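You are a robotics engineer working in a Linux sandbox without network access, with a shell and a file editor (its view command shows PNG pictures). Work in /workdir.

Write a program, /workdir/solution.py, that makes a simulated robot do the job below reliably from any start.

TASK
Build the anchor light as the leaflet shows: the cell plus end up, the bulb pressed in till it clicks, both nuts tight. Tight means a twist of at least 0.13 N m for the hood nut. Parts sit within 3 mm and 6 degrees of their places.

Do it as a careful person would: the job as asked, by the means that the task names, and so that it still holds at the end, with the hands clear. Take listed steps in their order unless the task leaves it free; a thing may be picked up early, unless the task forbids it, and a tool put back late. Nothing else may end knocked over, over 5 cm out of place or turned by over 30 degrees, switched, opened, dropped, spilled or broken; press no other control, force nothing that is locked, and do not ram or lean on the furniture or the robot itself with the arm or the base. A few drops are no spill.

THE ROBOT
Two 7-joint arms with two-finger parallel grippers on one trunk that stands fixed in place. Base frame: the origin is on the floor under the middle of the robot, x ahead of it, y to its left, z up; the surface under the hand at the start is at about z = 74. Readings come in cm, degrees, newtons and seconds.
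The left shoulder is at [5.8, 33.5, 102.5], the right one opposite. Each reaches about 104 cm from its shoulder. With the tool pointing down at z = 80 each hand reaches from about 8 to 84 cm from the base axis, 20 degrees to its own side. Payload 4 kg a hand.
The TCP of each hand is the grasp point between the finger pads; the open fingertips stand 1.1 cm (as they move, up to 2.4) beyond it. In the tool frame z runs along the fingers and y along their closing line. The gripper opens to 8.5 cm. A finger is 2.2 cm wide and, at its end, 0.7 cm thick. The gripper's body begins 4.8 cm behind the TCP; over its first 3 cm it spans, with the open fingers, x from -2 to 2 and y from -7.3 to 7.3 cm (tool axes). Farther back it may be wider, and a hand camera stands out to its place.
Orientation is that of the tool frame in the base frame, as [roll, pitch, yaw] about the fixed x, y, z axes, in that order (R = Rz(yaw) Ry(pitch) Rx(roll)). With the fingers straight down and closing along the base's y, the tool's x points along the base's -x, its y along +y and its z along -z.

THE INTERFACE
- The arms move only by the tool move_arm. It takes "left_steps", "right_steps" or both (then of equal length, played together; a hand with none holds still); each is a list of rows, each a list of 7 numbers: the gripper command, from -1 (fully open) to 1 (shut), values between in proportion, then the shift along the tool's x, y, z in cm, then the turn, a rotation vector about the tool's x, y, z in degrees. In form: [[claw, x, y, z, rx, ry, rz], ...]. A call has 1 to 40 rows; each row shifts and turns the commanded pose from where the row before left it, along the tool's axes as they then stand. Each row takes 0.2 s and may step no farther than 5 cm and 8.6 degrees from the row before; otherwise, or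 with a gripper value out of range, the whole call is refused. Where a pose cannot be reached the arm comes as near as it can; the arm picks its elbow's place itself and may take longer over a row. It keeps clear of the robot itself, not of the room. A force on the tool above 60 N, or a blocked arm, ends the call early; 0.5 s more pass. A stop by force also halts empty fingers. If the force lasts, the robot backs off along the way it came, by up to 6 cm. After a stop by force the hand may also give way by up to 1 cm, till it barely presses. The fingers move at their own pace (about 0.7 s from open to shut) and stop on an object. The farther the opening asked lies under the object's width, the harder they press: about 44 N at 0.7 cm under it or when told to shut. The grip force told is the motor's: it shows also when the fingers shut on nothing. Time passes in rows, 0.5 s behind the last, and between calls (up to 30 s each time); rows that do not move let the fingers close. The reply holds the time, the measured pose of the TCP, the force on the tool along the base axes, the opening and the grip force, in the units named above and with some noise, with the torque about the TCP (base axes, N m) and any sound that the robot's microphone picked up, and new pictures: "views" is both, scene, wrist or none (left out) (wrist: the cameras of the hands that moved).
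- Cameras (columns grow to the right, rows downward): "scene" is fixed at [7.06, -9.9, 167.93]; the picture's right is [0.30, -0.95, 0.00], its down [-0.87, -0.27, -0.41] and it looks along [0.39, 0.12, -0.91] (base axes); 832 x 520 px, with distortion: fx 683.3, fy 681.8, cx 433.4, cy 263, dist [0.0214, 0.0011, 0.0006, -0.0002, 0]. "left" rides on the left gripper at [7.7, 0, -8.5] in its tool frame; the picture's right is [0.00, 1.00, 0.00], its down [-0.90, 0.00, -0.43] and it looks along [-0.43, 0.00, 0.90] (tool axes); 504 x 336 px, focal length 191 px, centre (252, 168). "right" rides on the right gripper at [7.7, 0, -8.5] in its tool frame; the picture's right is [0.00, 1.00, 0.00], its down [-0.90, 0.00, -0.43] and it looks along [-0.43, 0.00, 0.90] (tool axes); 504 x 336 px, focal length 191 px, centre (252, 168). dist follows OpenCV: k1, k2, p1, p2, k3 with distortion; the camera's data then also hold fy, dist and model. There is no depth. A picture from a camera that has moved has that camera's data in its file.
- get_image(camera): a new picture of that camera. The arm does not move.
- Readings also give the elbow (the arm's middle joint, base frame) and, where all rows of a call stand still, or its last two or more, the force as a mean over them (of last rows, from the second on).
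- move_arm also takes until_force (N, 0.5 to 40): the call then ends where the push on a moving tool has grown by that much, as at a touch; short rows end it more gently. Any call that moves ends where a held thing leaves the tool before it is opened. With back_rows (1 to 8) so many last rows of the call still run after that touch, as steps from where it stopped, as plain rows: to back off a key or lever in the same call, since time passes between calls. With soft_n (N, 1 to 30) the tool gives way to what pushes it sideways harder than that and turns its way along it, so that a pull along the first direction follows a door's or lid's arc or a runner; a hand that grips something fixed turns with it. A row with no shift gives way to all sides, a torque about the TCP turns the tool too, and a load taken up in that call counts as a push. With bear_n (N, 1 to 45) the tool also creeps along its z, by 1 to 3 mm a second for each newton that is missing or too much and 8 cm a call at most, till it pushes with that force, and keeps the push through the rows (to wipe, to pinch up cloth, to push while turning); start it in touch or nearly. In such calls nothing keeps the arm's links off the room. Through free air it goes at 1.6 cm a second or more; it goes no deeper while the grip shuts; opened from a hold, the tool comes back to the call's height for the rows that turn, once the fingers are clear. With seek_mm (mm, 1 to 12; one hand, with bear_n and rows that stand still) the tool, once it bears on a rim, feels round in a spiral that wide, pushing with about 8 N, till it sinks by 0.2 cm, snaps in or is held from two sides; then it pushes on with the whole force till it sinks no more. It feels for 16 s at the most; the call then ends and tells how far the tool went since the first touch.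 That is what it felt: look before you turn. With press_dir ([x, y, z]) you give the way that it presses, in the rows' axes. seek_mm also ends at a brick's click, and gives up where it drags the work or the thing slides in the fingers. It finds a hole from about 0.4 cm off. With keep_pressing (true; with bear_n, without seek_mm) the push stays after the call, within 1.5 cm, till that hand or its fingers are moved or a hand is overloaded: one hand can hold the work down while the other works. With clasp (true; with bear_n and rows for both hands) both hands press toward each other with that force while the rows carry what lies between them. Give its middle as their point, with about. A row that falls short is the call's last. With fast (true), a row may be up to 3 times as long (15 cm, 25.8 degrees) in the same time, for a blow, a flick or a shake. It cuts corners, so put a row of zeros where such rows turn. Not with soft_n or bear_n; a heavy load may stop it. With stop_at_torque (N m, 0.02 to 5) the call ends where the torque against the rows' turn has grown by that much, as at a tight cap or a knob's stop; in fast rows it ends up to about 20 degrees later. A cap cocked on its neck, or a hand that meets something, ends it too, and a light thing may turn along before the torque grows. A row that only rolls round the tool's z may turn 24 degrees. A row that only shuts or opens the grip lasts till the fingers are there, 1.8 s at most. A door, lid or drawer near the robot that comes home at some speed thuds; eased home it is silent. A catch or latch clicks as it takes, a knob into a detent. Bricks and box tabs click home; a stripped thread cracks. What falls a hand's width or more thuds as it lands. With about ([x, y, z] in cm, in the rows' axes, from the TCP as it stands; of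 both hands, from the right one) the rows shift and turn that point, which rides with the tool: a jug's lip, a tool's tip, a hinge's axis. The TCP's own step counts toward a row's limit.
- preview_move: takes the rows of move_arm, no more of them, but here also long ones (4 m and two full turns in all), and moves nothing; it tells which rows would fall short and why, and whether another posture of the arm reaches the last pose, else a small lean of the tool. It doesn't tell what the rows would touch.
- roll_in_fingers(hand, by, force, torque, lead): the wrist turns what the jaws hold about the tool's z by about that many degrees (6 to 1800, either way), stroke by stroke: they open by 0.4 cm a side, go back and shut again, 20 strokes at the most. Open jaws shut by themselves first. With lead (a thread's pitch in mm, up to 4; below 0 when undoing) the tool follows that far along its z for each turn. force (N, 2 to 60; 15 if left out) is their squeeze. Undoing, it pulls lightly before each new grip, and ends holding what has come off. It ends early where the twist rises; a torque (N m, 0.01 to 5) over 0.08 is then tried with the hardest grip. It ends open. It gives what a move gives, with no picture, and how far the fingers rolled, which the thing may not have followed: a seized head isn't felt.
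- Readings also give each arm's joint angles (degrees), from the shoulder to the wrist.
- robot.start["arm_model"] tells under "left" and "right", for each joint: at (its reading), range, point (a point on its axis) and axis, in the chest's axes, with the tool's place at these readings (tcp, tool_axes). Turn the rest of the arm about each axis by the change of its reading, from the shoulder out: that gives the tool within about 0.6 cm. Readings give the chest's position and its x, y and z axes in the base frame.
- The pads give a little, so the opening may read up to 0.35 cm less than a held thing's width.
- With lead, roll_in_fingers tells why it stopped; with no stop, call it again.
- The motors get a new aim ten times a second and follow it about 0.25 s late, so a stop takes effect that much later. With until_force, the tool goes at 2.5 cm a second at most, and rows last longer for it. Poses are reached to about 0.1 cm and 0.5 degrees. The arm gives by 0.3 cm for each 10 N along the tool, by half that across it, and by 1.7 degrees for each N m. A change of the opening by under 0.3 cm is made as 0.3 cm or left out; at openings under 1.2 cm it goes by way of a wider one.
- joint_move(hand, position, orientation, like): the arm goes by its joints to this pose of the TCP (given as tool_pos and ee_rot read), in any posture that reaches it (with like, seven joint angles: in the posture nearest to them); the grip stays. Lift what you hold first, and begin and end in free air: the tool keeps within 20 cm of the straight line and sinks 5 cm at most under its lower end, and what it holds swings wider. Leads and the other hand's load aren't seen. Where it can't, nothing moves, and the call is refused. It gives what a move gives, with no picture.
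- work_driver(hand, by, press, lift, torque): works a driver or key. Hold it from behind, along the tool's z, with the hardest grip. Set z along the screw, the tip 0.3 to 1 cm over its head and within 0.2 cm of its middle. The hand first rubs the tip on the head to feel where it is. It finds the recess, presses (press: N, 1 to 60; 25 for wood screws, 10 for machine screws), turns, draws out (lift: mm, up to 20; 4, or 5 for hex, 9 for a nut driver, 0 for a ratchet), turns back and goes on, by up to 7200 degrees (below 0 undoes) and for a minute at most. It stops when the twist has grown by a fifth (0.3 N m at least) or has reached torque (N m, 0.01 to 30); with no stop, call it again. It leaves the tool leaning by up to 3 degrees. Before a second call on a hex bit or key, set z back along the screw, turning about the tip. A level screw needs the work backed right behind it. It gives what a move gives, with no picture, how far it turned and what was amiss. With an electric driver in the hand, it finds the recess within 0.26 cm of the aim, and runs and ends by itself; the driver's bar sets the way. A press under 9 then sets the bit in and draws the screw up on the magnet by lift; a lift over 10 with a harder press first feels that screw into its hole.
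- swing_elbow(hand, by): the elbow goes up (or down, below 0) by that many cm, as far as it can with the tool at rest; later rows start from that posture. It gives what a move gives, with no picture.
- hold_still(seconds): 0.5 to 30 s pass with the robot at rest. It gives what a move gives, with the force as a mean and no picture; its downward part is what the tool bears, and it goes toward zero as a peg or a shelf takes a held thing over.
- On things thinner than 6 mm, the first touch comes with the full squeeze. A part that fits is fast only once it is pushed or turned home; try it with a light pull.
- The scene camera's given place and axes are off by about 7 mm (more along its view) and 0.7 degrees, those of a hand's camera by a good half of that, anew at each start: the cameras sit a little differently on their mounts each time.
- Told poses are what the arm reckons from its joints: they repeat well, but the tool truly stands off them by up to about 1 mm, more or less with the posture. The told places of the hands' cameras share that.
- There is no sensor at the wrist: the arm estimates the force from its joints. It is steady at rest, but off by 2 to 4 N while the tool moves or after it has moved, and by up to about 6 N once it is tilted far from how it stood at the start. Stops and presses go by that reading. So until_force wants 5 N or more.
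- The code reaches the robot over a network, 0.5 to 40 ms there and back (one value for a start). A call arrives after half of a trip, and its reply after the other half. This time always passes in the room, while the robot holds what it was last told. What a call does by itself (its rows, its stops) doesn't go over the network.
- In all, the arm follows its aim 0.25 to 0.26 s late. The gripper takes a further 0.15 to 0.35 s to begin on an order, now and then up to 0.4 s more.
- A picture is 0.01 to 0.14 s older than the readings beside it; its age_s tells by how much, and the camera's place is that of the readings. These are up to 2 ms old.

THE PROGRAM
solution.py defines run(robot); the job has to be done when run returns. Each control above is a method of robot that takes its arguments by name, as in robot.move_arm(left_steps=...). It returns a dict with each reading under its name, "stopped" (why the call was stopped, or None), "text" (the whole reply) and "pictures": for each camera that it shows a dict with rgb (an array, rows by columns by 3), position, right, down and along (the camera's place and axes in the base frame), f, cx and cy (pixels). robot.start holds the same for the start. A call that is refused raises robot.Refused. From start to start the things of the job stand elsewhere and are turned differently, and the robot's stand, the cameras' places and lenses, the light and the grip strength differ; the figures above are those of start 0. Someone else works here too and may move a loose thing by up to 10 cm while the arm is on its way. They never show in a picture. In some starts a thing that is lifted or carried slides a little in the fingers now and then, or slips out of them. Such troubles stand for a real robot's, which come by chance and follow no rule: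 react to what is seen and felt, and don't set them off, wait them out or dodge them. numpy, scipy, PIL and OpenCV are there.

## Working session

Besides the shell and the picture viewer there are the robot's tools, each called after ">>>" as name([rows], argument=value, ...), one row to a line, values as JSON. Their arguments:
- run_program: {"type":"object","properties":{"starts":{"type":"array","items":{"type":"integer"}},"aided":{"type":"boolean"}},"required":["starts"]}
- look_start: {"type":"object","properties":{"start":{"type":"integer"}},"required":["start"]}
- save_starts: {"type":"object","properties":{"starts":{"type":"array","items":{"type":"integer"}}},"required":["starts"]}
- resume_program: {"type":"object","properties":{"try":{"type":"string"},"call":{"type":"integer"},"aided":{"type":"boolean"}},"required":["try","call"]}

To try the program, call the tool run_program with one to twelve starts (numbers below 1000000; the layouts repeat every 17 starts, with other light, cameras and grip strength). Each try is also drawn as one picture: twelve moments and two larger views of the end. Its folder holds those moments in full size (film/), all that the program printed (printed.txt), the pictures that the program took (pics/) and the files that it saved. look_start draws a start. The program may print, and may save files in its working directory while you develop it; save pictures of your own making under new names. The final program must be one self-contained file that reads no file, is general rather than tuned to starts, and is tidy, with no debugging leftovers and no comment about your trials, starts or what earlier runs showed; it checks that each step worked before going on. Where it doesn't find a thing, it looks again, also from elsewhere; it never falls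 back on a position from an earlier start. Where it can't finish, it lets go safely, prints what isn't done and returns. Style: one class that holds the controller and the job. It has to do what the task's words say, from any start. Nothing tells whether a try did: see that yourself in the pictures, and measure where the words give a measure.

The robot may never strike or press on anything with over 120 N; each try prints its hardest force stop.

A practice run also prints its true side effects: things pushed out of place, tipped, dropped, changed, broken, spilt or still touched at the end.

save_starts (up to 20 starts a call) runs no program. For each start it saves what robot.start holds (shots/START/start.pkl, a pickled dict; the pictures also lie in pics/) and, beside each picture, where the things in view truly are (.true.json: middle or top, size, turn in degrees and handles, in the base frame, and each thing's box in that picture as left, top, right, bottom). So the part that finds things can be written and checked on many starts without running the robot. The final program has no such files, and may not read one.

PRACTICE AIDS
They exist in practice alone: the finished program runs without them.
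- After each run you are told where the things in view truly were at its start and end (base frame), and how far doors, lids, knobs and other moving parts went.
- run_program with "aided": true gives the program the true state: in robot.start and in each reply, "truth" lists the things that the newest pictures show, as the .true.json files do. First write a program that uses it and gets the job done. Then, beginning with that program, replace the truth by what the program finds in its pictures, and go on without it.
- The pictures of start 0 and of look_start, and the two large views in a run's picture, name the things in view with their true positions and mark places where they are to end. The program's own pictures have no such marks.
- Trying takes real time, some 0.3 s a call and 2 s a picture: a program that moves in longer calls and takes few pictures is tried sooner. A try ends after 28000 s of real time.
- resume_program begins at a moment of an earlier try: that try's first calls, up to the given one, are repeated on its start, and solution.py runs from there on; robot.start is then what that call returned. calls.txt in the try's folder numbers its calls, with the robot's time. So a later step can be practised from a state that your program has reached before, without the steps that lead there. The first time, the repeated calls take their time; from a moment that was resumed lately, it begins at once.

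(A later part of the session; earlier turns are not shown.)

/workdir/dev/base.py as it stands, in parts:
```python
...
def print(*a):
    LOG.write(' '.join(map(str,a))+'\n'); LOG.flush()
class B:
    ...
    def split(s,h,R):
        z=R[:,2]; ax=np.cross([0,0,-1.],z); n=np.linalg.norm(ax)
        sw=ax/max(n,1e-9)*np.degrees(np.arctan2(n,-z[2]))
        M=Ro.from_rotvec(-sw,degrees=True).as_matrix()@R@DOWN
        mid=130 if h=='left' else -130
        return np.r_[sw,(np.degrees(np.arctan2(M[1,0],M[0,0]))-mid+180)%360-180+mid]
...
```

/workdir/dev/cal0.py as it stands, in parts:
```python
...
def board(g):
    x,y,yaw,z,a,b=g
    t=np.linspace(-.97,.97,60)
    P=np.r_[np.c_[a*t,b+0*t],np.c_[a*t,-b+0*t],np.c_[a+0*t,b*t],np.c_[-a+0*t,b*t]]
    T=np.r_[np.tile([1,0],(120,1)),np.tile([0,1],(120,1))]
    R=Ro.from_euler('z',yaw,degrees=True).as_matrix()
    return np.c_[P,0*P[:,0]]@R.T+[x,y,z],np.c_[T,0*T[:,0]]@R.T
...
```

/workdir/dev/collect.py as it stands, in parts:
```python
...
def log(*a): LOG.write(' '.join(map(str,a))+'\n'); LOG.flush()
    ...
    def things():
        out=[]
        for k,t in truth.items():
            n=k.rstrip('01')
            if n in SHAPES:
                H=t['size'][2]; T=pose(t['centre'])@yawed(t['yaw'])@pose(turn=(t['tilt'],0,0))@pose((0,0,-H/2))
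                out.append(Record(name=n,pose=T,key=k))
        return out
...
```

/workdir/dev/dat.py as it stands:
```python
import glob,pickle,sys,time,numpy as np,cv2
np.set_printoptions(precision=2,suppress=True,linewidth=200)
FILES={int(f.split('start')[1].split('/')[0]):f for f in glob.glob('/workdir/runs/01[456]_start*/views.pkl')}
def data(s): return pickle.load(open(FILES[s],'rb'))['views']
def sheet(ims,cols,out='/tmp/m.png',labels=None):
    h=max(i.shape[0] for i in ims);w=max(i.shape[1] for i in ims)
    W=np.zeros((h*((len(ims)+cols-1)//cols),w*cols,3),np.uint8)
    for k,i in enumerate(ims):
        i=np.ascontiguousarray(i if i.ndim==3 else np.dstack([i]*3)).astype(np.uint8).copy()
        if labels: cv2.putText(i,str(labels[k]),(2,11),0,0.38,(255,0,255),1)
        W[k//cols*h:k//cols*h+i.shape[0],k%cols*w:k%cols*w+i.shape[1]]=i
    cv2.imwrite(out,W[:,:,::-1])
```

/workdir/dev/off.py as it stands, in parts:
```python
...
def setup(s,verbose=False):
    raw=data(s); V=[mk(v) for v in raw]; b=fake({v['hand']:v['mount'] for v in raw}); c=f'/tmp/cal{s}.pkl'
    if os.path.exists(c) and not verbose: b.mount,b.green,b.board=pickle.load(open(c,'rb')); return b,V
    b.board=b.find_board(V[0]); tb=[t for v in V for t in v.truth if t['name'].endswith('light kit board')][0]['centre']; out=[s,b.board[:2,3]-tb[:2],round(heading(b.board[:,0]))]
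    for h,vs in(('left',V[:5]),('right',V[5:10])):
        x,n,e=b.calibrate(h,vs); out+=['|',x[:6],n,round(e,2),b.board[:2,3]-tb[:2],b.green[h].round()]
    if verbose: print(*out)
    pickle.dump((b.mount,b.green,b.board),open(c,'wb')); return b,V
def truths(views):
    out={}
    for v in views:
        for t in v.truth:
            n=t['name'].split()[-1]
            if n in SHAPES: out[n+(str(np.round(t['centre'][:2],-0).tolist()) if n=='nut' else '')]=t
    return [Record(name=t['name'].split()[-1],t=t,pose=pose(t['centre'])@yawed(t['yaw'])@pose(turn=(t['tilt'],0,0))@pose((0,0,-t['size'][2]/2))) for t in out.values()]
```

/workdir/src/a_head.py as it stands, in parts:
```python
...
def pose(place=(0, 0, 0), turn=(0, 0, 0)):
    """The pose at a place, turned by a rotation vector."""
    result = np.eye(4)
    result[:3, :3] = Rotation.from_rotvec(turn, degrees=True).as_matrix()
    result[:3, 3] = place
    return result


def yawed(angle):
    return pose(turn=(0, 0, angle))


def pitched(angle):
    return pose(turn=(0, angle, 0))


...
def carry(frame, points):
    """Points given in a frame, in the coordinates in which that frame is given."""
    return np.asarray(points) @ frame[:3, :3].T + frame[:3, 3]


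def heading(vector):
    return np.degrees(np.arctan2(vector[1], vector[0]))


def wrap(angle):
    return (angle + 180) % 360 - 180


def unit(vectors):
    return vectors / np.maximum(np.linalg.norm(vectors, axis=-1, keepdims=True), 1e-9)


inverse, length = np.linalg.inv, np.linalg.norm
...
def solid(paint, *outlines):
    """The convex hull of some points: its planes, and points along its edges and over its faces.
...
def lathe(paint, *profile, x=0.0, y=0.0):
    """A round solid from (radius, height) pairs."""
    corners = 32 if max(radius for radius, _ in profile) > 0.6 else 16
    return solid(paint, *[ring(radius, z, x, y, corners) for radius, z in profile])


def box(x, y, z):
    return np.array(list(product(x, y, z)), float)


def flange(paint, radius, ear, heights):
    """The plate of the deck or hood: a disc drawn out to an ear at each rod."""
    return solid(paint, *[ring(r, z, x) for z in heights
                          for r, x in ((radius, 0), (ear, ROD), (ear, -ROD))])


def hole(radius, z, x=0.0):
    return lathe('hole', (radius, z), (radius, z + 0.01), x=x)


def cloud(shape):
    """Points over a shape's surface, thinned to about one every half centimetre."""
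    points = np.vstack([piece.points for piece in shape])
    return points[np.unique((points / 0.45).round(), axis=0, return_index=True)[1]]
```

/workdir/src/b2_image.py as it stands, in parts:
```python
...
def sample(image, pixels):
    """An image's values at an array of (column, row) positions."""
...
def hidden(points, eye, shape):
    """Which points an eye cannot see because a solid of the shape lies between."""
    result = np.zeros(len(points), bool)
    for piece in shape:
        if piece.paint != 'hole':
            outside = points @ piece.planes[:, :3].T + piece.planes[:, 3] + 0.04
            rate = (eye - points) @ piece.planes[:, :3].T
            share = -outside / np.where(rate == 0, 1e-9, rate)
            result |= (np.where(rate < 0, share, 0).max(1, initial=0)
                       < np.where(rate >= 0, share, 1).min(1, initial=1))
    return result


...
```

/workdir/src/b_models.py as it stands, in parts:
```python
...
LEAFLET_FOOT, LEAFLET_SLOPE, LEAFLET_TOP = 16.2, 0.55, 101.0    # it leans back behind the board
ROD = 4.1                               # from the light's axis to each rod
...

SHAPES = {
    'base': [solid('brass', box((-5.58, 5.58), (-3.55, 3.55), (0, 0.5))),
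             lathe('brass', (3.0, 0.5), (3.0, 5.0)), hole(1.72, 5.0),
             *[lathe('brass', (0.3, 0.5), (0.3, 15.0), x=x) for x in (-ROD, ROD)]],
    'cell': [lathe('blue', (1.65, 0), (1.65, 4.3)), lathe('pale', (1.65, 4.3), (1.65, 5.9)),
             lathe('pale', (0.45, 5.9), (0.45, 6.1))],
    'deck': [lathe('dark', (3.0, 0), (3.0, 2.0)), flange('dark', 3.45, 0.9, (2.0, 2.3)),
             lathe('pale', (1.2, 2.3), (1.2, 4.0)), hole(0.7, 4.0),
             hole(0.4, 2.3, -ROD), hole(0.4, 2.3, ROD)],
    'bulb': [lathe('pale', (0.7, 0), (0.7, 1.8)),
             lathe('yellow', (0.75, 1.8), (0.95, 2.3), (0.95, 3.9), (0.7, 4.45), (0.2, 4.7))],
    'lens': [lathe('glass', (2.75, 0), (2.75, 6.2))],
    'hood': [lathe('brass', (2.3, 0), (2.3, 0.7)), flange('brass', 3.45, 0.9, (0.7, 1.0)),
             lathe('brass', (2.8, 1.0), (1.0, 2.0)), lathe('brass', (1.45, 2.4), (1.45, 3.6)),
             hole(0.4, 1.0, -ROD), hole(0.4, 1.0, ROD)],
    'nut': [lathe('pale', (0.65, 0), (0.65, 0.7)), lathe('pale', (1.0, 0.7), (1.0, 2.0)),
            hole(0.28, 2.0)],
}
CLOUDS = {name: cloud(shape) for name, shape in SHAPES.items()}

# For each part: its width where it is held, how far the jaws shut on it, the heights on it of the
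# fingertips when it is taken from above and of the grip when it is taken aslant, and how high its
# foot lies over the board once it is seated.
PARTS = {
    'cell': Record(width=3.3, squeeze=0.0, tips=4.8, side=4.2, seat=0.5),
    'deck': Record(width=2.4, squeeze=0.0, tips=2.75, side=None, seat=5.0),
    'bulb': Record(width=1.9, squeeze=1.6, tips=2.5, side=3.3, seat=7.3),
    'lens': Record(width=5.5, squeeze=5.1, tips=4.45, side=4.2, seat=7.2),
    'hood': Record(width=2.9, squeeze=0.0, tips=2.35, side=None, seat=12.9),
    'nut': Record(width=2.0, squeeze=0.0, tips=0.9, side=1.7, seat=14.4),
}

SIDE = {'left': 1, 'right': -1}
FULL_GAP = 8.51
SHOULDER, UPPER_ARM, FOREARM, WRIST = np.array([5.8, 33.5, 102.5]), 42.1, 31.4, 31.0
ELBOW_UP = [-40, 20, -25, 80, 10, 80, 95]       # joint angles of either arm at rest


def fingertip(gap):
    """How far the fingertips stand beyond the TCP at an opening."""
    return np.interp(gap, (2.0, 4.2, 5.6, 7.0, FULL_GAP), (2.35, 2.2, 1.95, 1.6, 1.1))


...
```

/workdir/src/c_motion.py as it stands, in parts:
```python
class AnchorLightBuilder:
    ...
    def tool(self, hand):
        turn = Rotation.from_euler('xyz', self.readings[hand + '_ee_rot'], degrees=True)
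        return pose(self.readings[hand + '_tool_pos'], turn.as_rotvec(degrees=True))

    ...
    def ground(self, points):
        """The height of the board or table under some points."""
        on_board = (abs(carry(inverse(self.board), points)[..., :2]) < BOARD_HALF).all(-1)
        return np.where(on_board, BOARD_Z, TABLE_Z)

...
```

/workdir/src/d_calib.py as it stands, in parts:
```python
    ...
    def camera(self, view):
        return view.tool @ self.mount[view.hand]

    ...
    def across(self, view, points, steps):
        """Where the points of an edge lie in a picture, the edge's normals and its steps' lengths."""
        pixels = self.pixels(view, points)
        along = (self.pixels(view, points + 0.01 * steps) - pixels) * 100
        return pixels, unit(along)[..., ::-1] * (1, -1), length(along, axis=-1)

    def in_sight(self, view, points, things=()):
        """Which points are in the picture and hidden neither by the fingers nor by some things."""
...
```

View /tmp/m.png

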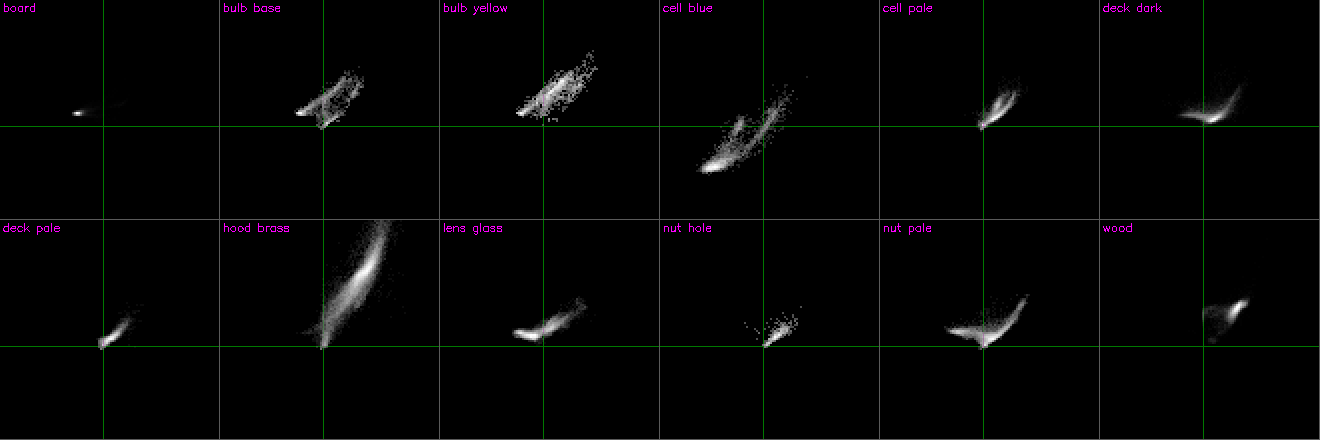

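```bash
cd /workdir; python3 - <<'E'
s=open('src/b_models.py').read()
s=s.replace("""CLOUDS = {name: cloud(shape) for name, shape in SHAPES.items()}
""","""CLOUDS = {name: cloud(shape) for name, shape in SHAPES.items()}
HEIGHTS = {name: max(piece.corners[:, 2].max() for piece in shape) for name, shape in SHAPES.items()}

# Colours as means and spreads of (blueness, tint, log brightness), in a picture that is balanced
# so that the board has the colour BOARD_RGB.
BOARD_RGB = np.array([100, 122, 102], np.float32)
PAINTS = {
    'board': ((-0.16, -0.26, 4.8), (0.03, 0.03, 0.25)),
    'wood': ((-0.45, 0.08, 5.05), (0.08, 0.035, 0.3)),
    'blue': ((0.42, -0.16, 4.0), (0.14, 0.08, 0.35)),
    'brass': ((-0.85, -0.04, 4.7), (0.25, 0.07, 0.45)),
    'yellow': ((-0.6, -0.15, 5.1), (0.12, 0.05, 0.35)),
    'dark': ((-0.11, 0.03, 4.1), (0.05, 0.05, 0.4)),
    'pale': ((-0.15, 0.02, 5.0), (0.1, 0.05, 0.4)),
    'glass': ((-0.17, -0.12, 4.85), (0.07, 0.07, 0.17)),
    'hole': ((-0.12, 0.02, 3.5), (0.15, 0.1, 0.5)),
}
""")
a=s.index("# For each part: its width"); b=s.index("SIDE = {")
s=s[:a]+'''# For each part: the paint that marks it and the height of that paint's middle when it rests; the
# tilts at which it can rest; its width where it is held and how far the jaws shut on it; the
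# heights on it of the fingertips when it is taken from its top and of the grip when it is taken
# from its side; and how high its foot is over the board once it is seated.
PARTS = {
    'cell': Record(paint='blue', level=2.0, tilts=(0, 90, 180), width=3.3, squeeze=0.0,
                   tips=4.8, side=4.2, seat=0.5),
    'deck': Record(paint='dark', level=2.0, tilts=(0,), width=2.4, squeeze=0.0,
                   tips=2.75, side=None, seat=5.0),
    'bulb': Record(paint='yellow', level=1.0, tilts=(0, 90), width=1.9, squeeze=1.6,
                   tips=2.5, side=3.3, seat=7.3),
    'lens': Record(paint='glass', level=3.0, tilts=(0, 90), width=5.5, squeeze=5.1,
                   tips=4.45, side=4.2, seat=7.2),
    'hood': Record(paint='brass', level=1.3, tilts=(0,), width=2.9, squeeze=0.0,
                   tips=2.35, side=None, seat=12.9),
    'nut': Record(paint='pale', level=1.7, tilts=(0, 90, 180), width=2.0, squeeze=0.0,
                  tips=0.9, side=1.7, seat=14.4),
}

'''+s[b:]
open('src/b_models.py','w').write(s)
E
cat >> src/b2_image.py <<'E'
def picture_maps(rgb):
    """What the fits need of a balanced picture: its slopes, their directions, and its paints."""
    red, green, blue = cv2.split(cv2.GaussianBlur(rgb, (0, 0), 0.7))
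    grey = (red + green + blue) / 3
    layers = np.dstack([0.7 * grey, 1.2 * (red - green), 0.8 * (green - blue)])
    scale = 8 * (cv2.GaussianBlur(grey, (0, 0), 4) + 20)[..., None]
    dx, dy = (cv2.Sobel(layers, -1, *order) / scale for order in ((1, 0), (0, 1)))
    xx, yy, xy = (cv2.GaussianBlur((a * b).sum(2), (0, 0), 0.8)
                  for a, b in ((dx, dx), (dy, dy), (dx, dy)))
    grain = np.dstack([xx - yy, 2 * xy]) / (xx + yy + 0.015 ** 2)[..., None]
    red, green, blue = (np.log(layer + 8) for layer in (red, green, blue))
    colour = np.dstack([blue - green, red - green + 0.4 * (blue - green), green])
    density = {paint: np.exp(-0.5 * (((colour - mean) / spread) ** 2).sum(2)) / np.prod(spread)
               for paint, (mean, spread) in PAINTS.items()}
    paints = {paint: (own / (own + density['board'] + density['wood'] + 20)).astype(np.float32)
              for paint, own in density.items()}
    return Record(dx=dx, dy=dy, grain=grain, paints=paints)


def nearest_edge(maps, pixels, normals, reach):
    """How far along each normal the nearest strong edge lies, and how clear it is (0 to 1)."""
    offsets = np.linspace(-2.5, 2.5, 21) * reach
    places = pixels[:, None] + normals[:, None] * offsets[:, None]
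    dx, dy = sample(maps.dx, places), sample(maps.dy, places)
    nx, ny = normals.T[..., None, None]
    square, along = ((dx * nx + dy * ny) ** 2).sum(2), ((dx * ny - dy * nx) ** 2).sum(2)
    weights = np.maximum(square - along, 0) * np.exp(-0.5 * (offsets / reach) ** 2) + 1e-12
    peak = weights.max(1)
    return weights @ offsets / weights.sum(1), np.sqrt(peak / (peak + 0.03 ** 2))


def features(name, eye):
    """What an eye sees of a shape: points and steps along its edges, and painted points."""
    shape, edges, faces = SHAPES[name], [], []
    for piece in shape:
        sight = unit(eye - piece.points)
        left, right = (sight * piece.left).sum(1), (sight * piece.right).sum(1)
        edge = (left * right < 0) | (piece.crease & (left > 0))
        edges.append(np.hstack([piece.points, piece.steps])[edge])
        face = piece.points[~piece.crease & (left > 0.3)][::7]
        faces.append((piece.paint, face[~hidden(face, eye, shape)]))
    edges = np.vstack(edges)
    edges = edges[(length(edges[:, 3:], axis=1) > 0.05) & ~hidden(edges[:, :3], eye, shape)]
    return edges[:, :3], edges[:, 3:], faces


E
cat > src/e_find.py <<'E'
    # ------------------------------------------------------------------------ finding things

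    def maps(self, view):
        if view.maps is None:
            view.maps = picture_maps(view.rgb * (BOARD_RGB / self.green[view.hand]))
        return view.maps

    def others(self, thing):
        return [other for other in self.things if other is not thing]

    def sighting(self, thing, view):
        """The edges and painted points of a thing that a view shows, in the base frame."""
        points, steps, faces = features(thing.name, carry(inverse(thing.pose), self.camera(view)[:3, 3]))
        paints = np.array([paint for paint, face in faces for _ in face])
        everything = carry(thing.pose, np.vstack([points] + [face for _, face in faces]))
        seen = self.in_sight(view, everything, self.others(thing))
        edge, face = seen[:len(points)], seen[len(points):]
        return Record(points=everything[:len(points)][edge], steps=steps[edge] @ thing.pose[:3, :3].T,
                      faces=everything[len(points):][face], paints=paints[face])

    def likeness(self, thing, views, offsets=np.zeros((1, 3))):
        """How well the views show a thing's edges and paints (up to 1), for some shifts of it."""
        edge_sum = paint_sum = np.zeros(len(offsets))
        edge_count, paint_count = 15.0, 5.0
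        for view in views:
            seen, maps = self.sighting(thing, view), self.maps(view)
            _, normals, lengths = self.across(view, seen.points, seen.steps)
            grain = sample(maps.grain, self.pixels(view, seen.points + offsets[:, None]))
            wanted = np.c_[normals[:, 0] ** 2 - normals[:, 1] ** 2, 2 * normals.prod(1)]
            edge_sum = edge_sum + (grain * wanted).sum(2) @ lengths
            edge_count += lengths.sum()
            for paint in set(seen.paints):
                pixels = self.pixels(view, seen.faces[seen.paints == paint] + offsets[:, None])
                paint_sum = paint_sum + sample(maps.paints[paint], pixels).sum(1)
            paint_count += len(seen.faces)
        return 0.6 * edge_sum / edge_count + 0.4 * paint_sum / paint_count

    def fit(self, thing, views, slack, reaches=(2.5, 2, 1.5, 1, 1, 0.7, 0.7)):
        """Moves a thing so that its edges lie on those in the views.

        slack tells how far it may be expected to move and turn along and about the base's axes.
        """
        middle = pose(centre(thing))
        first, values = thing.pose, np.zeros(6)
        for reach in reaches:
            rows, wanted = [np.diag(1 / np.array(slack))], [-values / slack]
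            for view in views:
                seen = self.sighting(thing, view)
                pixels, normals, lengths = self.across(view, seen.points, seen.steps)
                offsets, clarity = nearest_edge(self.maps(view), pixels, normals, reach)
                weights = clarity * np.sqrt(np.minimum(lengths, 3) / (1 + (offsets / reach) ** 2))
                arms = np.radians(seen.points - centre(thing))
                ways = [np.tile(axis, (len(arms), 1)) for axis in np.eye(3)]
                ways += [np.cross(axis, arms) for axis in np.eye(3)]
                rates = [((self.pixels(view, seen.points + 0.01 * way) - pixels) * normals).sum(1)
                         for way in ways]
                rows.append(np.array(rates).T * 100 * weights[:, None])
                wanted.append(1.4 * offsets * weights)
            values += np.linalg.lstsq(np.vstack(rows), np.concatenate(wanted), rcond=None)[0]
            thing.pose = middle @ pose(values[:3], values[3:]) @ inverse(middle) @ first

    def resting(self, name, place, tilt, yaw):
        """The pose of a part that rests with its middle over a place."""
        height = PARTS[name].width / 2 if tilt == 90 else HEIGHTS[name] / 2
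        middle = np.array([place[0], place[1], 0.0])
        middle[2] = self.ground(middle) + height
        return pose(middle, (0, 0, yaw)) @ pitched(tilt) @ pose((0, 0, -HEIGHTS[name] / 2))

    def spots(self, part, views, around, radius):
        """The places, the best first, where the views show most of a part's paint."""
        facts, steps = PARTS[part.name], np.arange(-radius, radius + 0.1, 0.4)
        cells = box(steps + around[0], steps + around[1], (0,))
        cells[:, 2] = self.ground(cells) + facts.level
        free = carry(inverse(self.board), cells)[:, 0] < LEAFLET_FOOT + 1
        for other in self.others(part):
            free &= length((cells - centre(other))[:, :2], axis=1) > RADII[other.name]
        total, count = np.zeros(len(cells)), np.full(len(cells), 0.3)
        for view in views:
            seen = self.in_sight(view, cells) * 1.0
            total += seen * sample(self.maps(view).paints[facts.paint], self.pixels(view, cells))
            count += seen
        heat = (free * total / count).reshape(len(steps), -1)
        size = RADII[part.name] / 0.4
        heat = cv2.GaussianBlur(heat, (0, 0), 0.6 * size) - cv2.GaussianBlur(heat, (0, 0), 2 * size)
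        peaks = np.flatnonzero((heat == cv2.dilate(heat, np.ones((7, 7)))) & (heat > 0.03))
        return cells[peaks[np.argsort(-heat.flat[peaks])][:6]]

    def search(self, part, views, around, radius):
        """Gives a part the pose near some place that the views bear out best; returns its likeness."""
        best, shifts = (0.0, part.pose), box(*[np.arange(-1.5, 1.6, 0.3)] * 2, (0,))
        for spot in self.spots(part, views, around, radius):
            near = [view for view in views if self.in_sight(view, spot[None], self.others(part))[0]]
            near = sorted(near, key=lambda view: length(self.camera(view)[:3, 3] - spot))[:4]
            guesses = []
            for tilt in PARTS[part.name].tilts:
                span = 360 if tilt == 90 else 180 if part.name in EARED else 1
                for yaw in range(0, span, 20):
                    part.pose = self.resting(part.name, spot, tilt, yaw)
                    scores = self.likeness(part, near, shifts)
                    guesses.append((scores.max(), spot + shifts[scores.argmax()], tilt, yaw))
            for _, place, tilt, yaw in sorted(guesses, key=lambda guess: -guess[0])[:3]:
                part.pose = self.resting(part.name, place, tilt, yaw)
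                self.fit(part, near, FLAT)
                best = max(best, (self.likeness(part, near)[0], part.pose), key=lambda pair: pair[0])
        part.pose = best[1]
        return best[0]

E
python3 - <<'E'
s=open('/workdir/src/b_models.py').read()
s=s.replace("""
# Colours as means""","""RADII = {'base': 4.5, 'cell': 1.7, 'deck': 3.4, 'bulb': 1.1, 'lens': 2.8, 'hood': 3.4, 'nut': 1.0}
EARED = 'deck', 'hood'
FLAT = 2, 2, 0.03, 0.2, 0.2, 30         # the slack in the pose of a thing that rests on a level

# Colours as means""")
s=s.replace("def fingertip(gap):",'''def centre(thing):
    return carry(thing.pose, (0, 0, HEIGHTS[thing.name] / 2))


def fingertip(gap):''')
open('/workdir/src/b_models.py','w').write(s)
E
mv src/b_models.py src/b1_models.py
cat >> dev/off.py <<'E'
def overlay(b,v,things,c,half=None,size=300):
    u=b.pixels(v,np.array(c,float)); d=length(b.camera(v)[:3,3]-c); half=int(half*191/d); k=size/(2*half)
    M=np.array([[k,0,size/2-k*u[0]],[0,k,size/2-k*u[1]]]); im=cv2.warpAffine(v.rgb,M,(size,size),flags=cv2.INTER_CUBIC); im=(255*(np.clip(im,0,255)/255)**.8).astype(np.uint8)
    for t in things:
        for p in b.pixels(v,b.sighting(t,v).points)@M[:,:2].T+M[:,2]: cv2.circle(im,(int(p[0]*8),int(p[1]*8)),6,(255,0,0),-1,cv2.LINE_AA,3)
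    return im[::-1,::-1]
E
cat > /tmp/t.py <<'E'
exec(open('dev/off.py').read())
ims=[];L=[]
for name,starts,half in (('cell',(19,17,22),4),('base',(22,17,25),9),('deck',(17,25,31),5.5),('hood',(17,19,31),5.5),('lens',(17,19,25),5),('bulb',(17,19,27),3),('nut',(17,31,27),1.8)):
  for s in starts:
    b,V=setup(s); vs=[v for v in V if v.tag.startswith(name)][:2] if name!='base' else [V[4],V[9],V[1],V[6],V[0]]
    t=min([t for t in truths(vs[1:2] if name!='base' else vs) if t.name==name],key=lambda t:length(centre(t)-vs[1].tool[:3,3])); c=centre(t)
    if name=='base': b.fit(t,vs,FLAT); sc=b.likeness(t,vs)[0]
    else: sc=b.search(t,vs,c,2)
    print(name,s,round(sc,2),centre(t)-c,round(heading(t.pose[:,0])-t.t['yaw'],1),t.pose[2,2].round(2))
    ims.append(overlay(b,vs[1],[t],centre(t),half,250));L.append(s)
sheet(ims,6,labels=L)
E
time python3 /tmp/t.py
```

```text
cell 19 0.74 [-0.02  0.1  -0.07] -269.4 0.01
cell 17 0.74 [ 0.02 -0.03  0.06] -98.1 1.0
cell 22 0.68 [ 0.01 -0.1   0.04] 171.0 1.0
base 22 0.6 [ 0.   -0.01  0.04] 0.1 1.0
base 17 0.62 [0.09 0.03 0.06] 0.1 1.0
base 25 0.61 [-0.02  0.04  0.05] -0.0 1.0
deck 17 0.81 [ 0.04  0.02 -0.05] 0.6 1.0
deck 25 0.63 [ 0.31 -0.29  0.11] 177.5 1.0
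deck 31 0.0 [0. 0. 0.] 0.0 1.0
hood 17 0.0 [0. 0. 0.] 0.0 1.0
hood 19 0.49 [-0.34 -0.26  0.  ] -5.2 1.0
hood 31 0.64 [-0.13 -0.05  0.02] 185.2 1.0
lens 17 0.63 [-0.27 -0.22 -0.04] -161.8 1.0
lens 19 0.73 [ 0.06 -0.04  0.02] -151.8 1.0
lens 25 0.69 [-0.03  0.09  0.  ] 113.7 1.0
bulb 17 0.63 [-0.04  0.1   0.06] -302.4 -0.0
bulb 19 0.54 [-0.09  0.04  0.06] -90.5 0.0
bulb 27 0.63 [-0.12  0.17  0.06] 176.4 0.0
nut 17 0.69 [0.02 0.06 0.  ] 133.4 1.0
nut 31 0.51 [-0.13 -0.46  0.01] 170.7 -1.0
nut 27 0.61 [ 0.03 -0.01 -0.  ] -107.6 1.0
real	0m6.364s
user	0m6.929s
sys	0m0.215s
```

View /tmp/m.png

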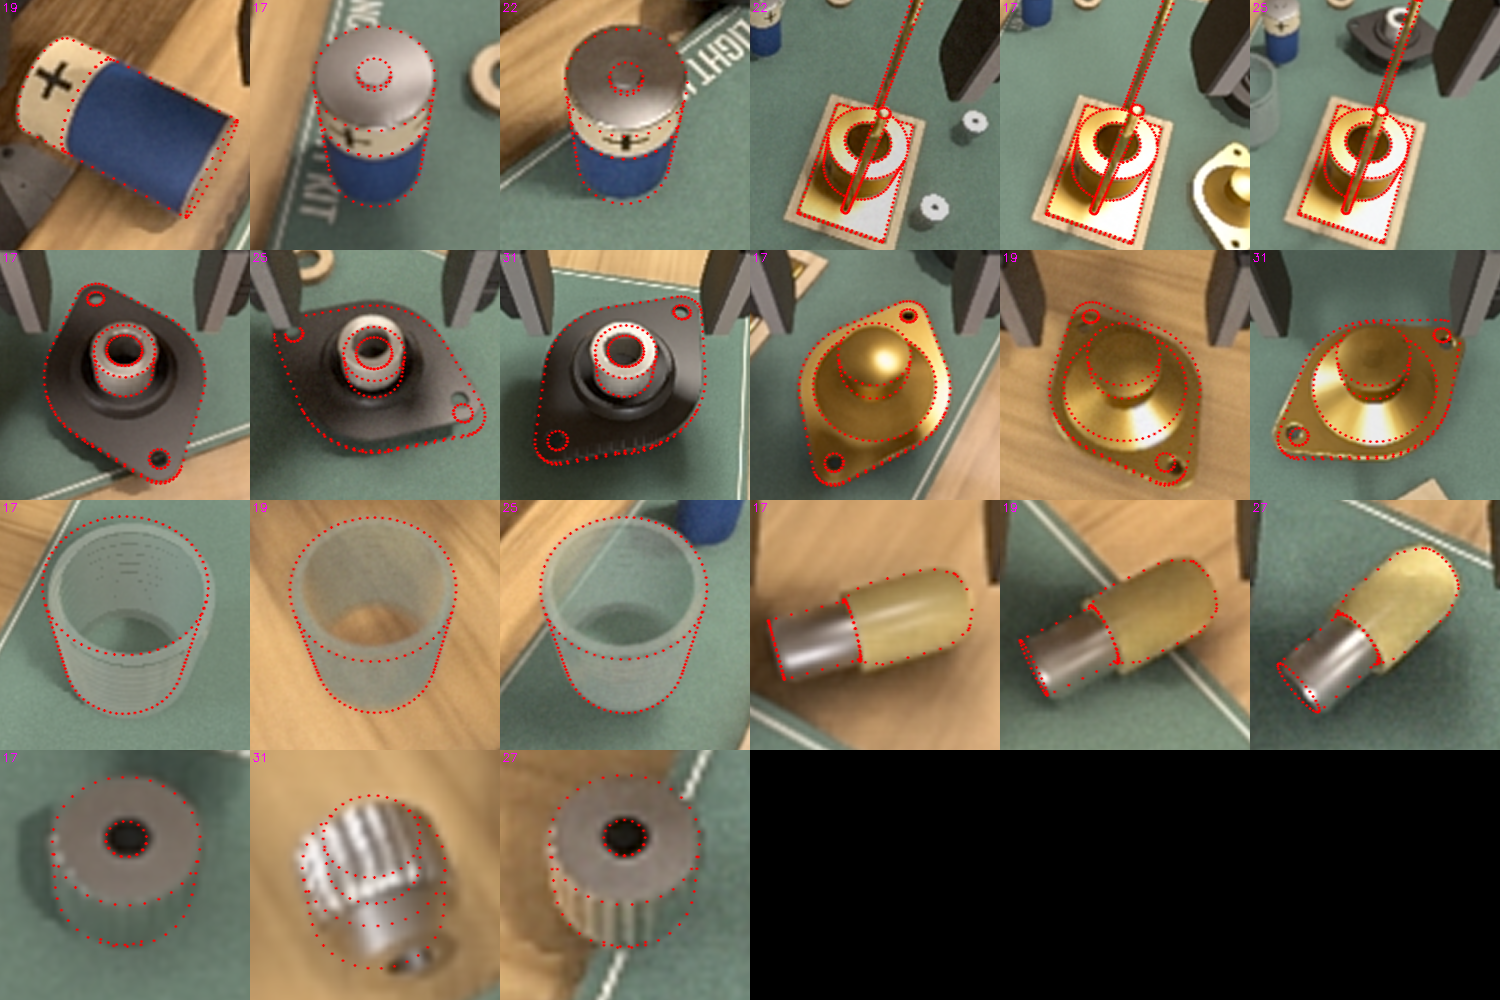

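```bash
cd /workdir; cat > /tmp/dims.py <<'E'
exec(open('dev/off.py').read())
A={}
rs=np.arange(0.1,3.9,.04)
for s in sorted(FILES):
    b,V=setup(s)
    for name in ('deck','hood','lens','cell','nut','base','bulb'):
        vs=[v for v in V if v.tag.startswith(name)][:2] if name!='base' else V[:10]
        if not vs: continue
        t=min([t for t in truths(vs[1:2] if name!='base' else vs) if t.name==name],key=lambda t:length(centre(t)-vs[1].tool[:3,3])); c=centre(t)
        if name=='bulb': b.search(t,vs,c,6); vs=vs+V[:10]
        elif t.t['tilt']>3: continue
        elif name!='base': vs=vs+[v for v in V[:10] if v.hand==vs[0].hand]
        b.fit(t,vs[:2] if name!='base' else vs,FLAT,(1,1,.7,.7))
        if length(centre(t)-c)>.25: print('skip',s,name,centre(t)-c); continue
        zs=np.arange(-.2,min(HEIGHTS[name],6.5)+.4,.04); a=np.radians(np.arange(0,360,8))
        R,Z,An=np.meshgrid(rs,zs,a); P=carry(t.pose,np.stack([R*np.cos(An),R*np.sin(An),Z],-1)); T=np.stack([-np.sin(An),np.cos(An),0*An],-1)@t.pose[:3,:3].T
        for v in vs:
            if not b.in_sight(v,c[None])[0] or length(b.camera(v)[:3,3]-c)>34: continue
            u,n,l=b.across(v,P,T); m=b.maps(v); dx,dy=sample(m.dx,u),sample(m.dy,u)
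            g=np.sqrt(((dx*n[...,:1]+dy*n[...,1:])**2).sum(-1)); g=g/(g+.05)
            A[name]=A.get(name,0)+(g*l).sum(2)/l.sum(2)*(2 if v.tag.endswith('near') else 1)
pickle.dump(A,open('/tmp/A.pkl','wb'))
ims=[];L=[]
for k,a in A.items():
    a=a-cv2.GaussianBlur(a,(0,0),8)*.8; a=(a-a.min())/(a.max()-a.min()); im=cv2.applyColorMap(cv2.resize((a*255).astype(np.uint8),None,fx=3,fy=3,interpolation=cv2.INTER_CUBIC),cv2.COLORMAP_INFERNO)[:,:,::-1].copy()
    for r in range(4):
        for z in range(7): cv2.drawMarker(im,(int((r-.1)/.04*3+1),int((z+.2)/.04*3+1)),(0,255,0),0,6)
    ims.append(im[::-1]);L.append(k)
    pk=np.argwhere((a==cv2.dilate(a,np.ones((5,5))))&(a>.45)); print(k,[(round(float(rs[j]),2),round(i*.04-.2,2),round(float(a[i,j]),2)) for i,j in pk.tolist()])
sheet(ims,4,labels=L)
E
time python3 /tmp/dims.py
```

```text
deck [(0.1, -0.2, 0.58), (3.38, -0.2, 0.49), (3.02, -0.12, 0.49), (1.54, 0.16, 0.56), (0.78, 0.28, 0.56), (3.86, 0.52, 0.51), (0.62, 0.56, 0.58), (1.14, 0.56, 0.56), (1.74, 0.6, 0.55), (0.38, 0.96, 0.53), (0.1, 1.56, 0.53), (1.78, 1.72, 0.56), (1.14, 1.84, 0.67), (1.74, 2.0, 0.56), (0.22, 2.12, 0.53), (3.46, 2.32, 0.71), (2.34, 2.48, 0.8), (0.1, 2.56, 0.6), (0.7, 2.64, 0.61), (1.34, 2.72, 0.76), (2.02, 2.76, 0.66), (0.58, 2.92, 0.6), (1.82, 2.92, 0.58), (2.14, 3.08, 0.56), (0.94, 3.2, 0.63), (1.74, 3.24, 0.55), (0.5, 3.28, 0.63), (1.7, 3.36, 0.55), (2.3, 4.0, 0.53), (1.3, 4.04, 0.96), (0.7, 4.08, 1.0), (2.66, 4.12, 0.47), (2.14, 4.28, 0.53), (3.06, 4.4, 0.48)]
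hood [(0.38, -0.2, 0.68), (3.34, -0.2, 0.54), (0.1, 0.36, 0.66), (3.54, 1.0, 0.77), (0.38, 1.08, 0.56), (2.78, 1.08, 1.0), (1.34, 1.88, 0.75), (2.98, 1.96, 0.63), (1.58, 3.0, 0.62), (0.1, 3.08, 0.64), (1.42, 3.44, 0.96)]
lens [(2.74, 0.2, 0.73), (0.1, 0.92, 0.46), (2.9, 1.32, 0.59), (2.94, 3.04, 0.46), (2.94, 4.36, 0.47), (2.9, 5.0, 0.52), (2.1, 5.52, 0.48), (2.78, 6.12, 0.84), (2.3, 6.28, 1.0), (2.42, 6.6, 0.89)]
cell [(0.1, 0.04, 0.52), (1.7, 0.48, 0.66), (1.74, 0.64, 0.66), (1.1, 2.32, 0.48), (1.86, 5.36, 0.78), (1.62, 6.0, 1.0), (0.54, 6.08, 0.47), (0.42, 6.32, 0.46)]
nut [(0.1, -0.08, 0.6), (0.86, 0.24, 0.62), (3.86, 0.52, 0.47), (0.58, 0.72, 0.61), (3.86, 0.72, 0.47), (1.02, 0.76, 0.66), (3.86, 0.96, 0.47), (0.82, 1.16, 0.64), (0.1, 1.48, 0.78), (3.86, 1.52, 0.46), (3.58, 1.8, 0.45), (3.3, 1.84, 0.45), (3.86, 1.92, 0.45), (0.3, 2.0, 1.0), (1.02, 2.0, 0.96), (3.34, 2.12, 0.45), (2.06, 2.2, 0.45), (2.14, 2.4, 0.45), (2.38, 2.4, 0.45), (2.94, 2.4, 0.46), (3.1, 2.4, 0.46)]
base [(0.82, -0.2, 0.48), (3.86, 0.28, 0.48), (0.22, 0.68, 0.46), (3.02, 0.76, 0.53), (1.42, 1.16, 0.51), (3.26, 2.16, 0.48), (0.1, 2.56, 0.47), (0.54, 3.08, 0.51), (3.86, 3.76, 0.53), (2.38, 3.84, 0.58), (3.5, 4.28, 0.48), (1.7, 4.96, 1.0), (2.94, 5.0, 0.75), (2.22, 6.12, 0.56), (0.58, 6.52, 0.52), (0.1, 6.88, 0.56)]
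bulb [(0.42, 0.0, 0.85), (0.1, 0.04, 0.84), (0.9, 1.76, 0.86), (0.1, 1.88, 0.72), (0.1, 4.76, 1.0)]
real	1m28.412s
user	1m32.731s
sys	0m1.790s
```

View /tmp/m.png

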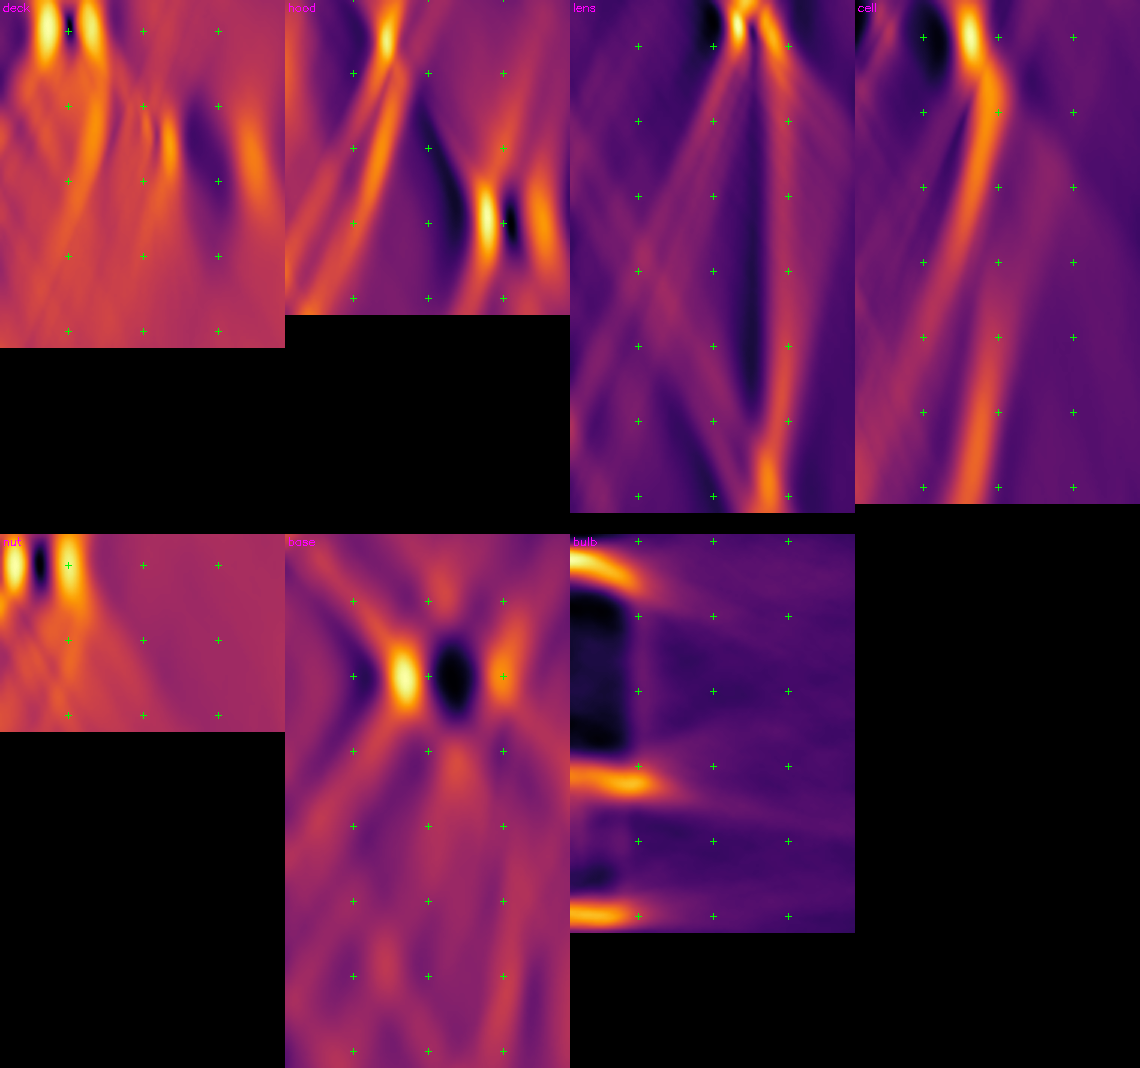

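```bash
cd /workdir; python3 - <<'E'
s=open('src/b1_models.py').read()
a=s.index("SHAPES = {"); b=s.index("CLOUDS =")
s=s[:a]+'''SHAPES = {
    'base': [solid('brass', box((-5.58, 5.58), (-3.55, 3.55), (0, 0.5))),
             lathe('brass', (2.97, 0.5), (2.97, 5.0)), hole(1.7, 5.0),
             *[lathe('brass', (0.3, 0.5), (0.3, 14.95), x=x) for x in (-ROD, ROD)]],
    'cell': [lathe('blue', (1.64, 0), (1.64, 4.2)), lathe('pale', (1.64, 4.2), (1.64, 5.95)),
             lathe('pale', (0.45, 5.95), (0.45, 6.1))],
    'deck': [lathe('dark', (3.0, 0), (3.0, 1.9)), flange('dark', 3.45, 0.9, (1.9, 2.2)),
             lathe('dark', (2.3, 2.2), (2.2, 2.65)), lathe('pale', (1.24, 2.65), (1.24, 4.0)),
             hole(0.72, 4.0), hole(0.38, 2.2, -ROD), hole(0.38, 2.2, ROD)],
    'bulb': [lathe('pale', (0.7, 0), (0.7, 1.76)),
             lathe('yellow', (0.94, 1.76), (0.94, 3.95), (0.8, 4.35), (0.5, 4.6), (0.1, 4.7))],
    'lens': [lathe('glass', (2.76, 0), (2.76, 6.2)), lathe('bore', (2.33, -0.01), (2.33, 0)),
             lathe('bore', (2.33, 6.2), (2.33, 6.21))],
    'hood': [lathe('brass', (2.3, 0), (2.3, 0.6)), flange('brass', 3.47, 0.9, (0.6, 0.95)),
             lathe('brass', (2.78, 1.0), (1.1, 2.0)),
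             lathe('brass', (1.45, 2.8), (1.45, 3.35), (0.9, 3.6)),
             hole(0.38, 0.95, -ROD), hole(0.38, 0.95, ROD)],
    'nut': [lathe('pale', (0.65, 0), (0.65, 0.75)), lathe('pale', (1.02, 0.75), (1.02, 2.0)),
            hole(0.3, -0.01), hole(0.3, 2.0)],
}
'''+s[b:]
s=s.replace("    'hole': ((-0.12","    'bore': ((-0.17, -0.12, 4.85), (0.07, 0.07, 0.17)),\n    'hole': ((-0.12")
open('src/b1_models.py','w').write(s)
s=open('src/b2_image.py').read()
s=s.replace("if piece.paint != 'hole':","if piece.paint not in ('hole', 'bore'):")
a=s.index("def features")
s=s[:a]+'''def features(name, eye):
    """What an eye sees of a shape: points along its edges with their steps, and painted points.

    The points of the paint 'none' lie just outside its outline.
    """
    shape, edges, faces, around = SHAPES[name], [], [], []
    for piece in shape:
        sight = eye - piece.points
        left, right = (sight * piece.left).sum(1), (sight * piece.right).sum(1)
        outline = left * right < 0
        edges.append(np.hstack([piece.points, piece.steps])[outline | piece.crease & (left > 0)])
        face = piece.points[~piece.crease & (left > 0.3 * length(eye))][::7]
        faces.append((piece.paint, face[~hidden(face, eye, shape)]))
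        around.append((piece.points + 0.35 * unit(piece.left + piece.right))[outline][::3])
    edges, around = np.vstack(edges), np.vstack(around)
    edges = edges[(length(edges[:, 3:], axis=1) > 0.05) & ~hidden(edges[:, :3], eye, shape)]
    return edges[:, :3], edges[:, 3:], faces + [('none', around[~hidden(2 * around - eye, eye, shape)])]


'''
s=s.replace("""    return Record(dx=dx""","""    ground = density['board'] + density['wood']
    paints['none'] = (ground / (ground + 20)).astype(np.float32)
    return Record(dx=dx""")
open('src/b2_image.py','w').write(s)
s=open('src/e_find.py').read()
a=s.index("        edge_sum = paint_sum"); b=s.index("    def fit(")
s=s[:a]+'''        sums, counts = np.zeros((3, len(offsets))), np.array([15.0, 5.0, 5.0])
        for view in views:
            seen, maps = self.sighting(thing, view), self.maps(view)
            _, normals, lengths = self.across(view, seen.points, seen.steps)
            grain = sample(maps.grain, self.pixels(view, seen.points + offsets[:, None]))
            wanted = np.c_[normals[:, 0] ** 2 - normals[:, 1] ** 2, 2 * normals.prod(1)]
            sums[0] += (grain * wanted).sum(2) @ lengths
            counts[0] += lengths.sum()
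            for paint in set(seen.paints):
                pixels = self.pixels(view, seen.faces[seen.paints == paint] + offsets[:, None])
                sums[1 + (paint == 'none')] += sample(maps.paints[paint], pixels).sum(1)
                counts[1 + (paint == 'none')] += pixels.shape[1]
        return (np.array([0.55, 0.3, 0.15]) / counts) @ sums

'''+s[b:]
a=s.index("    def search(")
s=s[:a]+'''    def search(self, part, views, around, radius):
        """Gives a part the pose near some place that the views bear out best; returns its likeness."""
        def trial(near, place, tilt, yaw, step, count):
            shifts = box(*[step * np.arange(-count, count + 1)] * 2, (0,))
            part.pose = self.resting(part.name, place, tilt, yaw)
            scores = self.likeness(part, near, shifts)
            return Record(score=scores.max(), place=place + shifts[scores.argmax()], tilt=tilt,
                          yaw=yaw, near=near)

        guesses, fits = [], [Record(score=0.0, pose=part.pose)]
        for spot in self.spots(part, views, around, radius):
            near = [view for view in views if self.in_sight(view, spot[None], self.others(part))[0]]
            near = sorted(near, key=lambda view: length(self.camera(view)[:3, 3] - spot))[:4]
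            for tilt in PARTS[part.name].tilts:
                yaws = range(0, 360, 24) if tilt == 90 else range(0, 180, 12) if part.name in EARED else [0]
                guesses += [trial(near, spot, tilt, yaw, 0.25, 5) for yaw in yaws]
        for guess in sorted(guesses, key=lambda guess: -guess.score)[:5]:
            guess = max((trial(guess.near, guess.place, guess.tilt, guess.yaw + turn, 0.1, 4)
                         for turn in (-8, -4, 0, 4, 8)), key=lambda guess: guess.score)
            part.pose = self.resting(part.name, guess.place, guess.tilt, guess.yaw)
            self.fit(part, guess.near, FLAT)
            fits.append(Record(score=self.likeness(part, guess.near)[0], pose=part.pose))
        best = max(fits, key=lambda fit: fit.score)
        part.pose = best.pose
        return best.score

'''
s=s.replace("reaches=(2.5, 2, 1.5, 1, 1, 0.7, 0.7)","reaches=(1.5, 1.2, 1, 1, 0.8, 0.8)")
open('src/e_find.py','w').write(s)
E
cat > dev/evalsurvey.py <<'E'
exec(open('/workdir/dev/off.py').read())
from multiprocessing import Pool
cv2.setNumThreads(1)
def one(s):
    t0=time.time(); b,V=setup(s); S=V[:10]; T=truths(S); out=[]
    base=Record(name='base',pose=b.board@yawed(90)); b.things=[base]; b.fit(base,S,FLAT)
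    for name in ('hood','deck','cell','lens','bulb','nut','nut'):
        p=Record(name=name,pose=np.eye(4)); sc=b.search(p,S,b.board[:2,3],42); b.things.append(p)
        t=min([t for t in T if t.name==name],key=lambda t:length(centre(t)-centre(p))); e=length(centre(t)-centre(p))
        tilt=round(np.degrees(np.arccos(p.pose[2,2]))); ye=wrap(2*(heading(p.pose[:,0])-t.t['yaw']))/2 if name in EARED else 0
        q=Record(name=name,pose=np.eye(4)); sc2=b.search(q,S,b.board[:2,3],42) if name!='nut' or len(b.things)==8 else 0
        bad=e>.3 or abs(tilt-t.t['tilt'])>20 or abs(ye)>3
        out.append(f"{name} {sc:.2f}/{sc2:.2f}"+(f" **e{e:.1f} t{tilt} y{ye:.0f}**" if bad else ''))
    return f'{s} '+' | '.join(out)+f' {time.time()-t0:.0f}s'
if __name__=='__main__':
    with Pool(2) as P:
        for r in P.imap(one,[int(a) for a in sys.argv[1:]] or sorted(FILES)): print(r,flush=True)
E
OMP_NUM_THREADS=1 OPENBLAS_NUM_THREADS=1 python3 dev/evalsurvey.py
```

```text
17 hood 0.68/0.48 | deck 0.81/0.37 | cell 0.66/0.66 | lens 0.69/0.45 | bulb 0.58/0.43 | nut 0.77/0.00 | nut 0.61/0.59 34s
18 hood 0.65/0.45 | deck 0.85/0.28 | cell 0.70/0.71 | lens 0.73/0.36 | bulb 0.59/0.42 | nut 0.72/0.00 | nut 0.59/0.58 **e18.9 t90 y0** 34s
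19 hood 0.62/0.40 | deck 0.76/0.36 | cell 0.59/0.00 | lens 0.72/0.50 | bulb 0.49/0.33 | nut 0.71/0.00 | nut 0.68/0.58 33s
20 hood 0.66/0.46 | deck 0.81/0.31 | cell 0.71/0.74 | lens 0.47/0.62 **e1.0 t90 y0** | bulb 0.63/0.31 | nut 0.59/0.00 | nut 0.59/0.53 **e42.3 t180 y0** 33s
21 hood 0.71/0.44 | deck 0.84/0.30 | cell 0.68/0.68 | lens 0.44/0.43 **e57.5 t90 y0** | bulb 0.48/0.32 | nut 0.78/0.00 | nut 0.75/0.43 30s
22 hood 0.71/0.46 | deck 0.61/0.32 **e0.6 t1 y-1** | cell 0.66/0.67 | lens 0.75/0.50 | bulb 0.50/0.39 | nut 0.72/0.00 | nut 0.67/0.57 33s
23 hood 0.66/0.46 | deck 0.71/0.37 | cell 0.75/0.76 | lens 0.75/0.52 | bulb 0.46/0.37 | nut 0.72/0.00 | nut 0.67/0.52 34s
24 hood 0.72/0.49 | deck 0.79/0.29 | cell 0.63/0.63 | lens 0.75/0.34 | bulb 0.59/0.59 | nut 0.78/0.00 | nut 0.60/0.58 35s
25 hood 0.71/0.45 | deck 0.82/0.29 | cell 0.67/0.69 | lens 0.78/0.42 | bulb 0.61/0.41 | nut 0.62/0.00 | nut 0.62/0.58 36s
26 hood 0.66/0.49 | deck 0.74/0.38 | cell 0.72/0.73 | lens 0.73/0.42 | bulb 0.52/0.41 | nut 0.62/0.00 | nut 0.59/0.47 34s
27 hood 0.64/0.42 | deck 0.75/0.36 | cell 0.78/0.78 | lens 0.69/0.34 | bulb 0.60/0.33 | nut 0.59/0.00 **e25.3 t180 y0** | nut 0.56/0.50 38s
28 hood 0.68/0.45 | deck 0.82/0.35 | cell 0.55/0.00 | lens 0.76/0.40 | bulb 0.64/0.39 | nut 0.80/0.00 | nut 0.66/0.59 32s
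29 hood 0.72/0.46 | deck 0.83/0.29 | cell 0.77/0.75 | lens 0.70/0.33 | bulb 0.62/0.37 | nut 0.63/0.00 | nut 0.63/0.53 33s
30 hood 0.72/0.46 | deck 0.84/0.26 | cell 0.65/0.32 | lens 0.75/0.44 | bulb 0.59/0.38 | nut 0.54/0.00 | nut 0.59/0.46 **e27.5 t180 y0** 34s
31 hood 0.70/0.46 | deck 0.81/0.37 | cell 0.78/0.79 | lens 0.75/0.39 | bulb 0.59/0.35 | nut 0.72/0.00 | nut 0.58/0.46 **e41.8 t180 y0** 36s
32 hood 0.68/0.46 | deck 0.72/0.36 | cell 0.69/0.70 | lens 0.80/0.57 | bulb 0.62/0.32 | nut 0.79/0.00 | nut 0.59/0.56 **e36.8 t180 y0** 36s
33 hood 0.68/0.46 | deck 0.81/0.37 | cell 0.69/0.69 | lens 0.76/0.45 | bulb 0.65/0.31 | nut 0.74/0.00 | nut 0.58/0.44 35s
```

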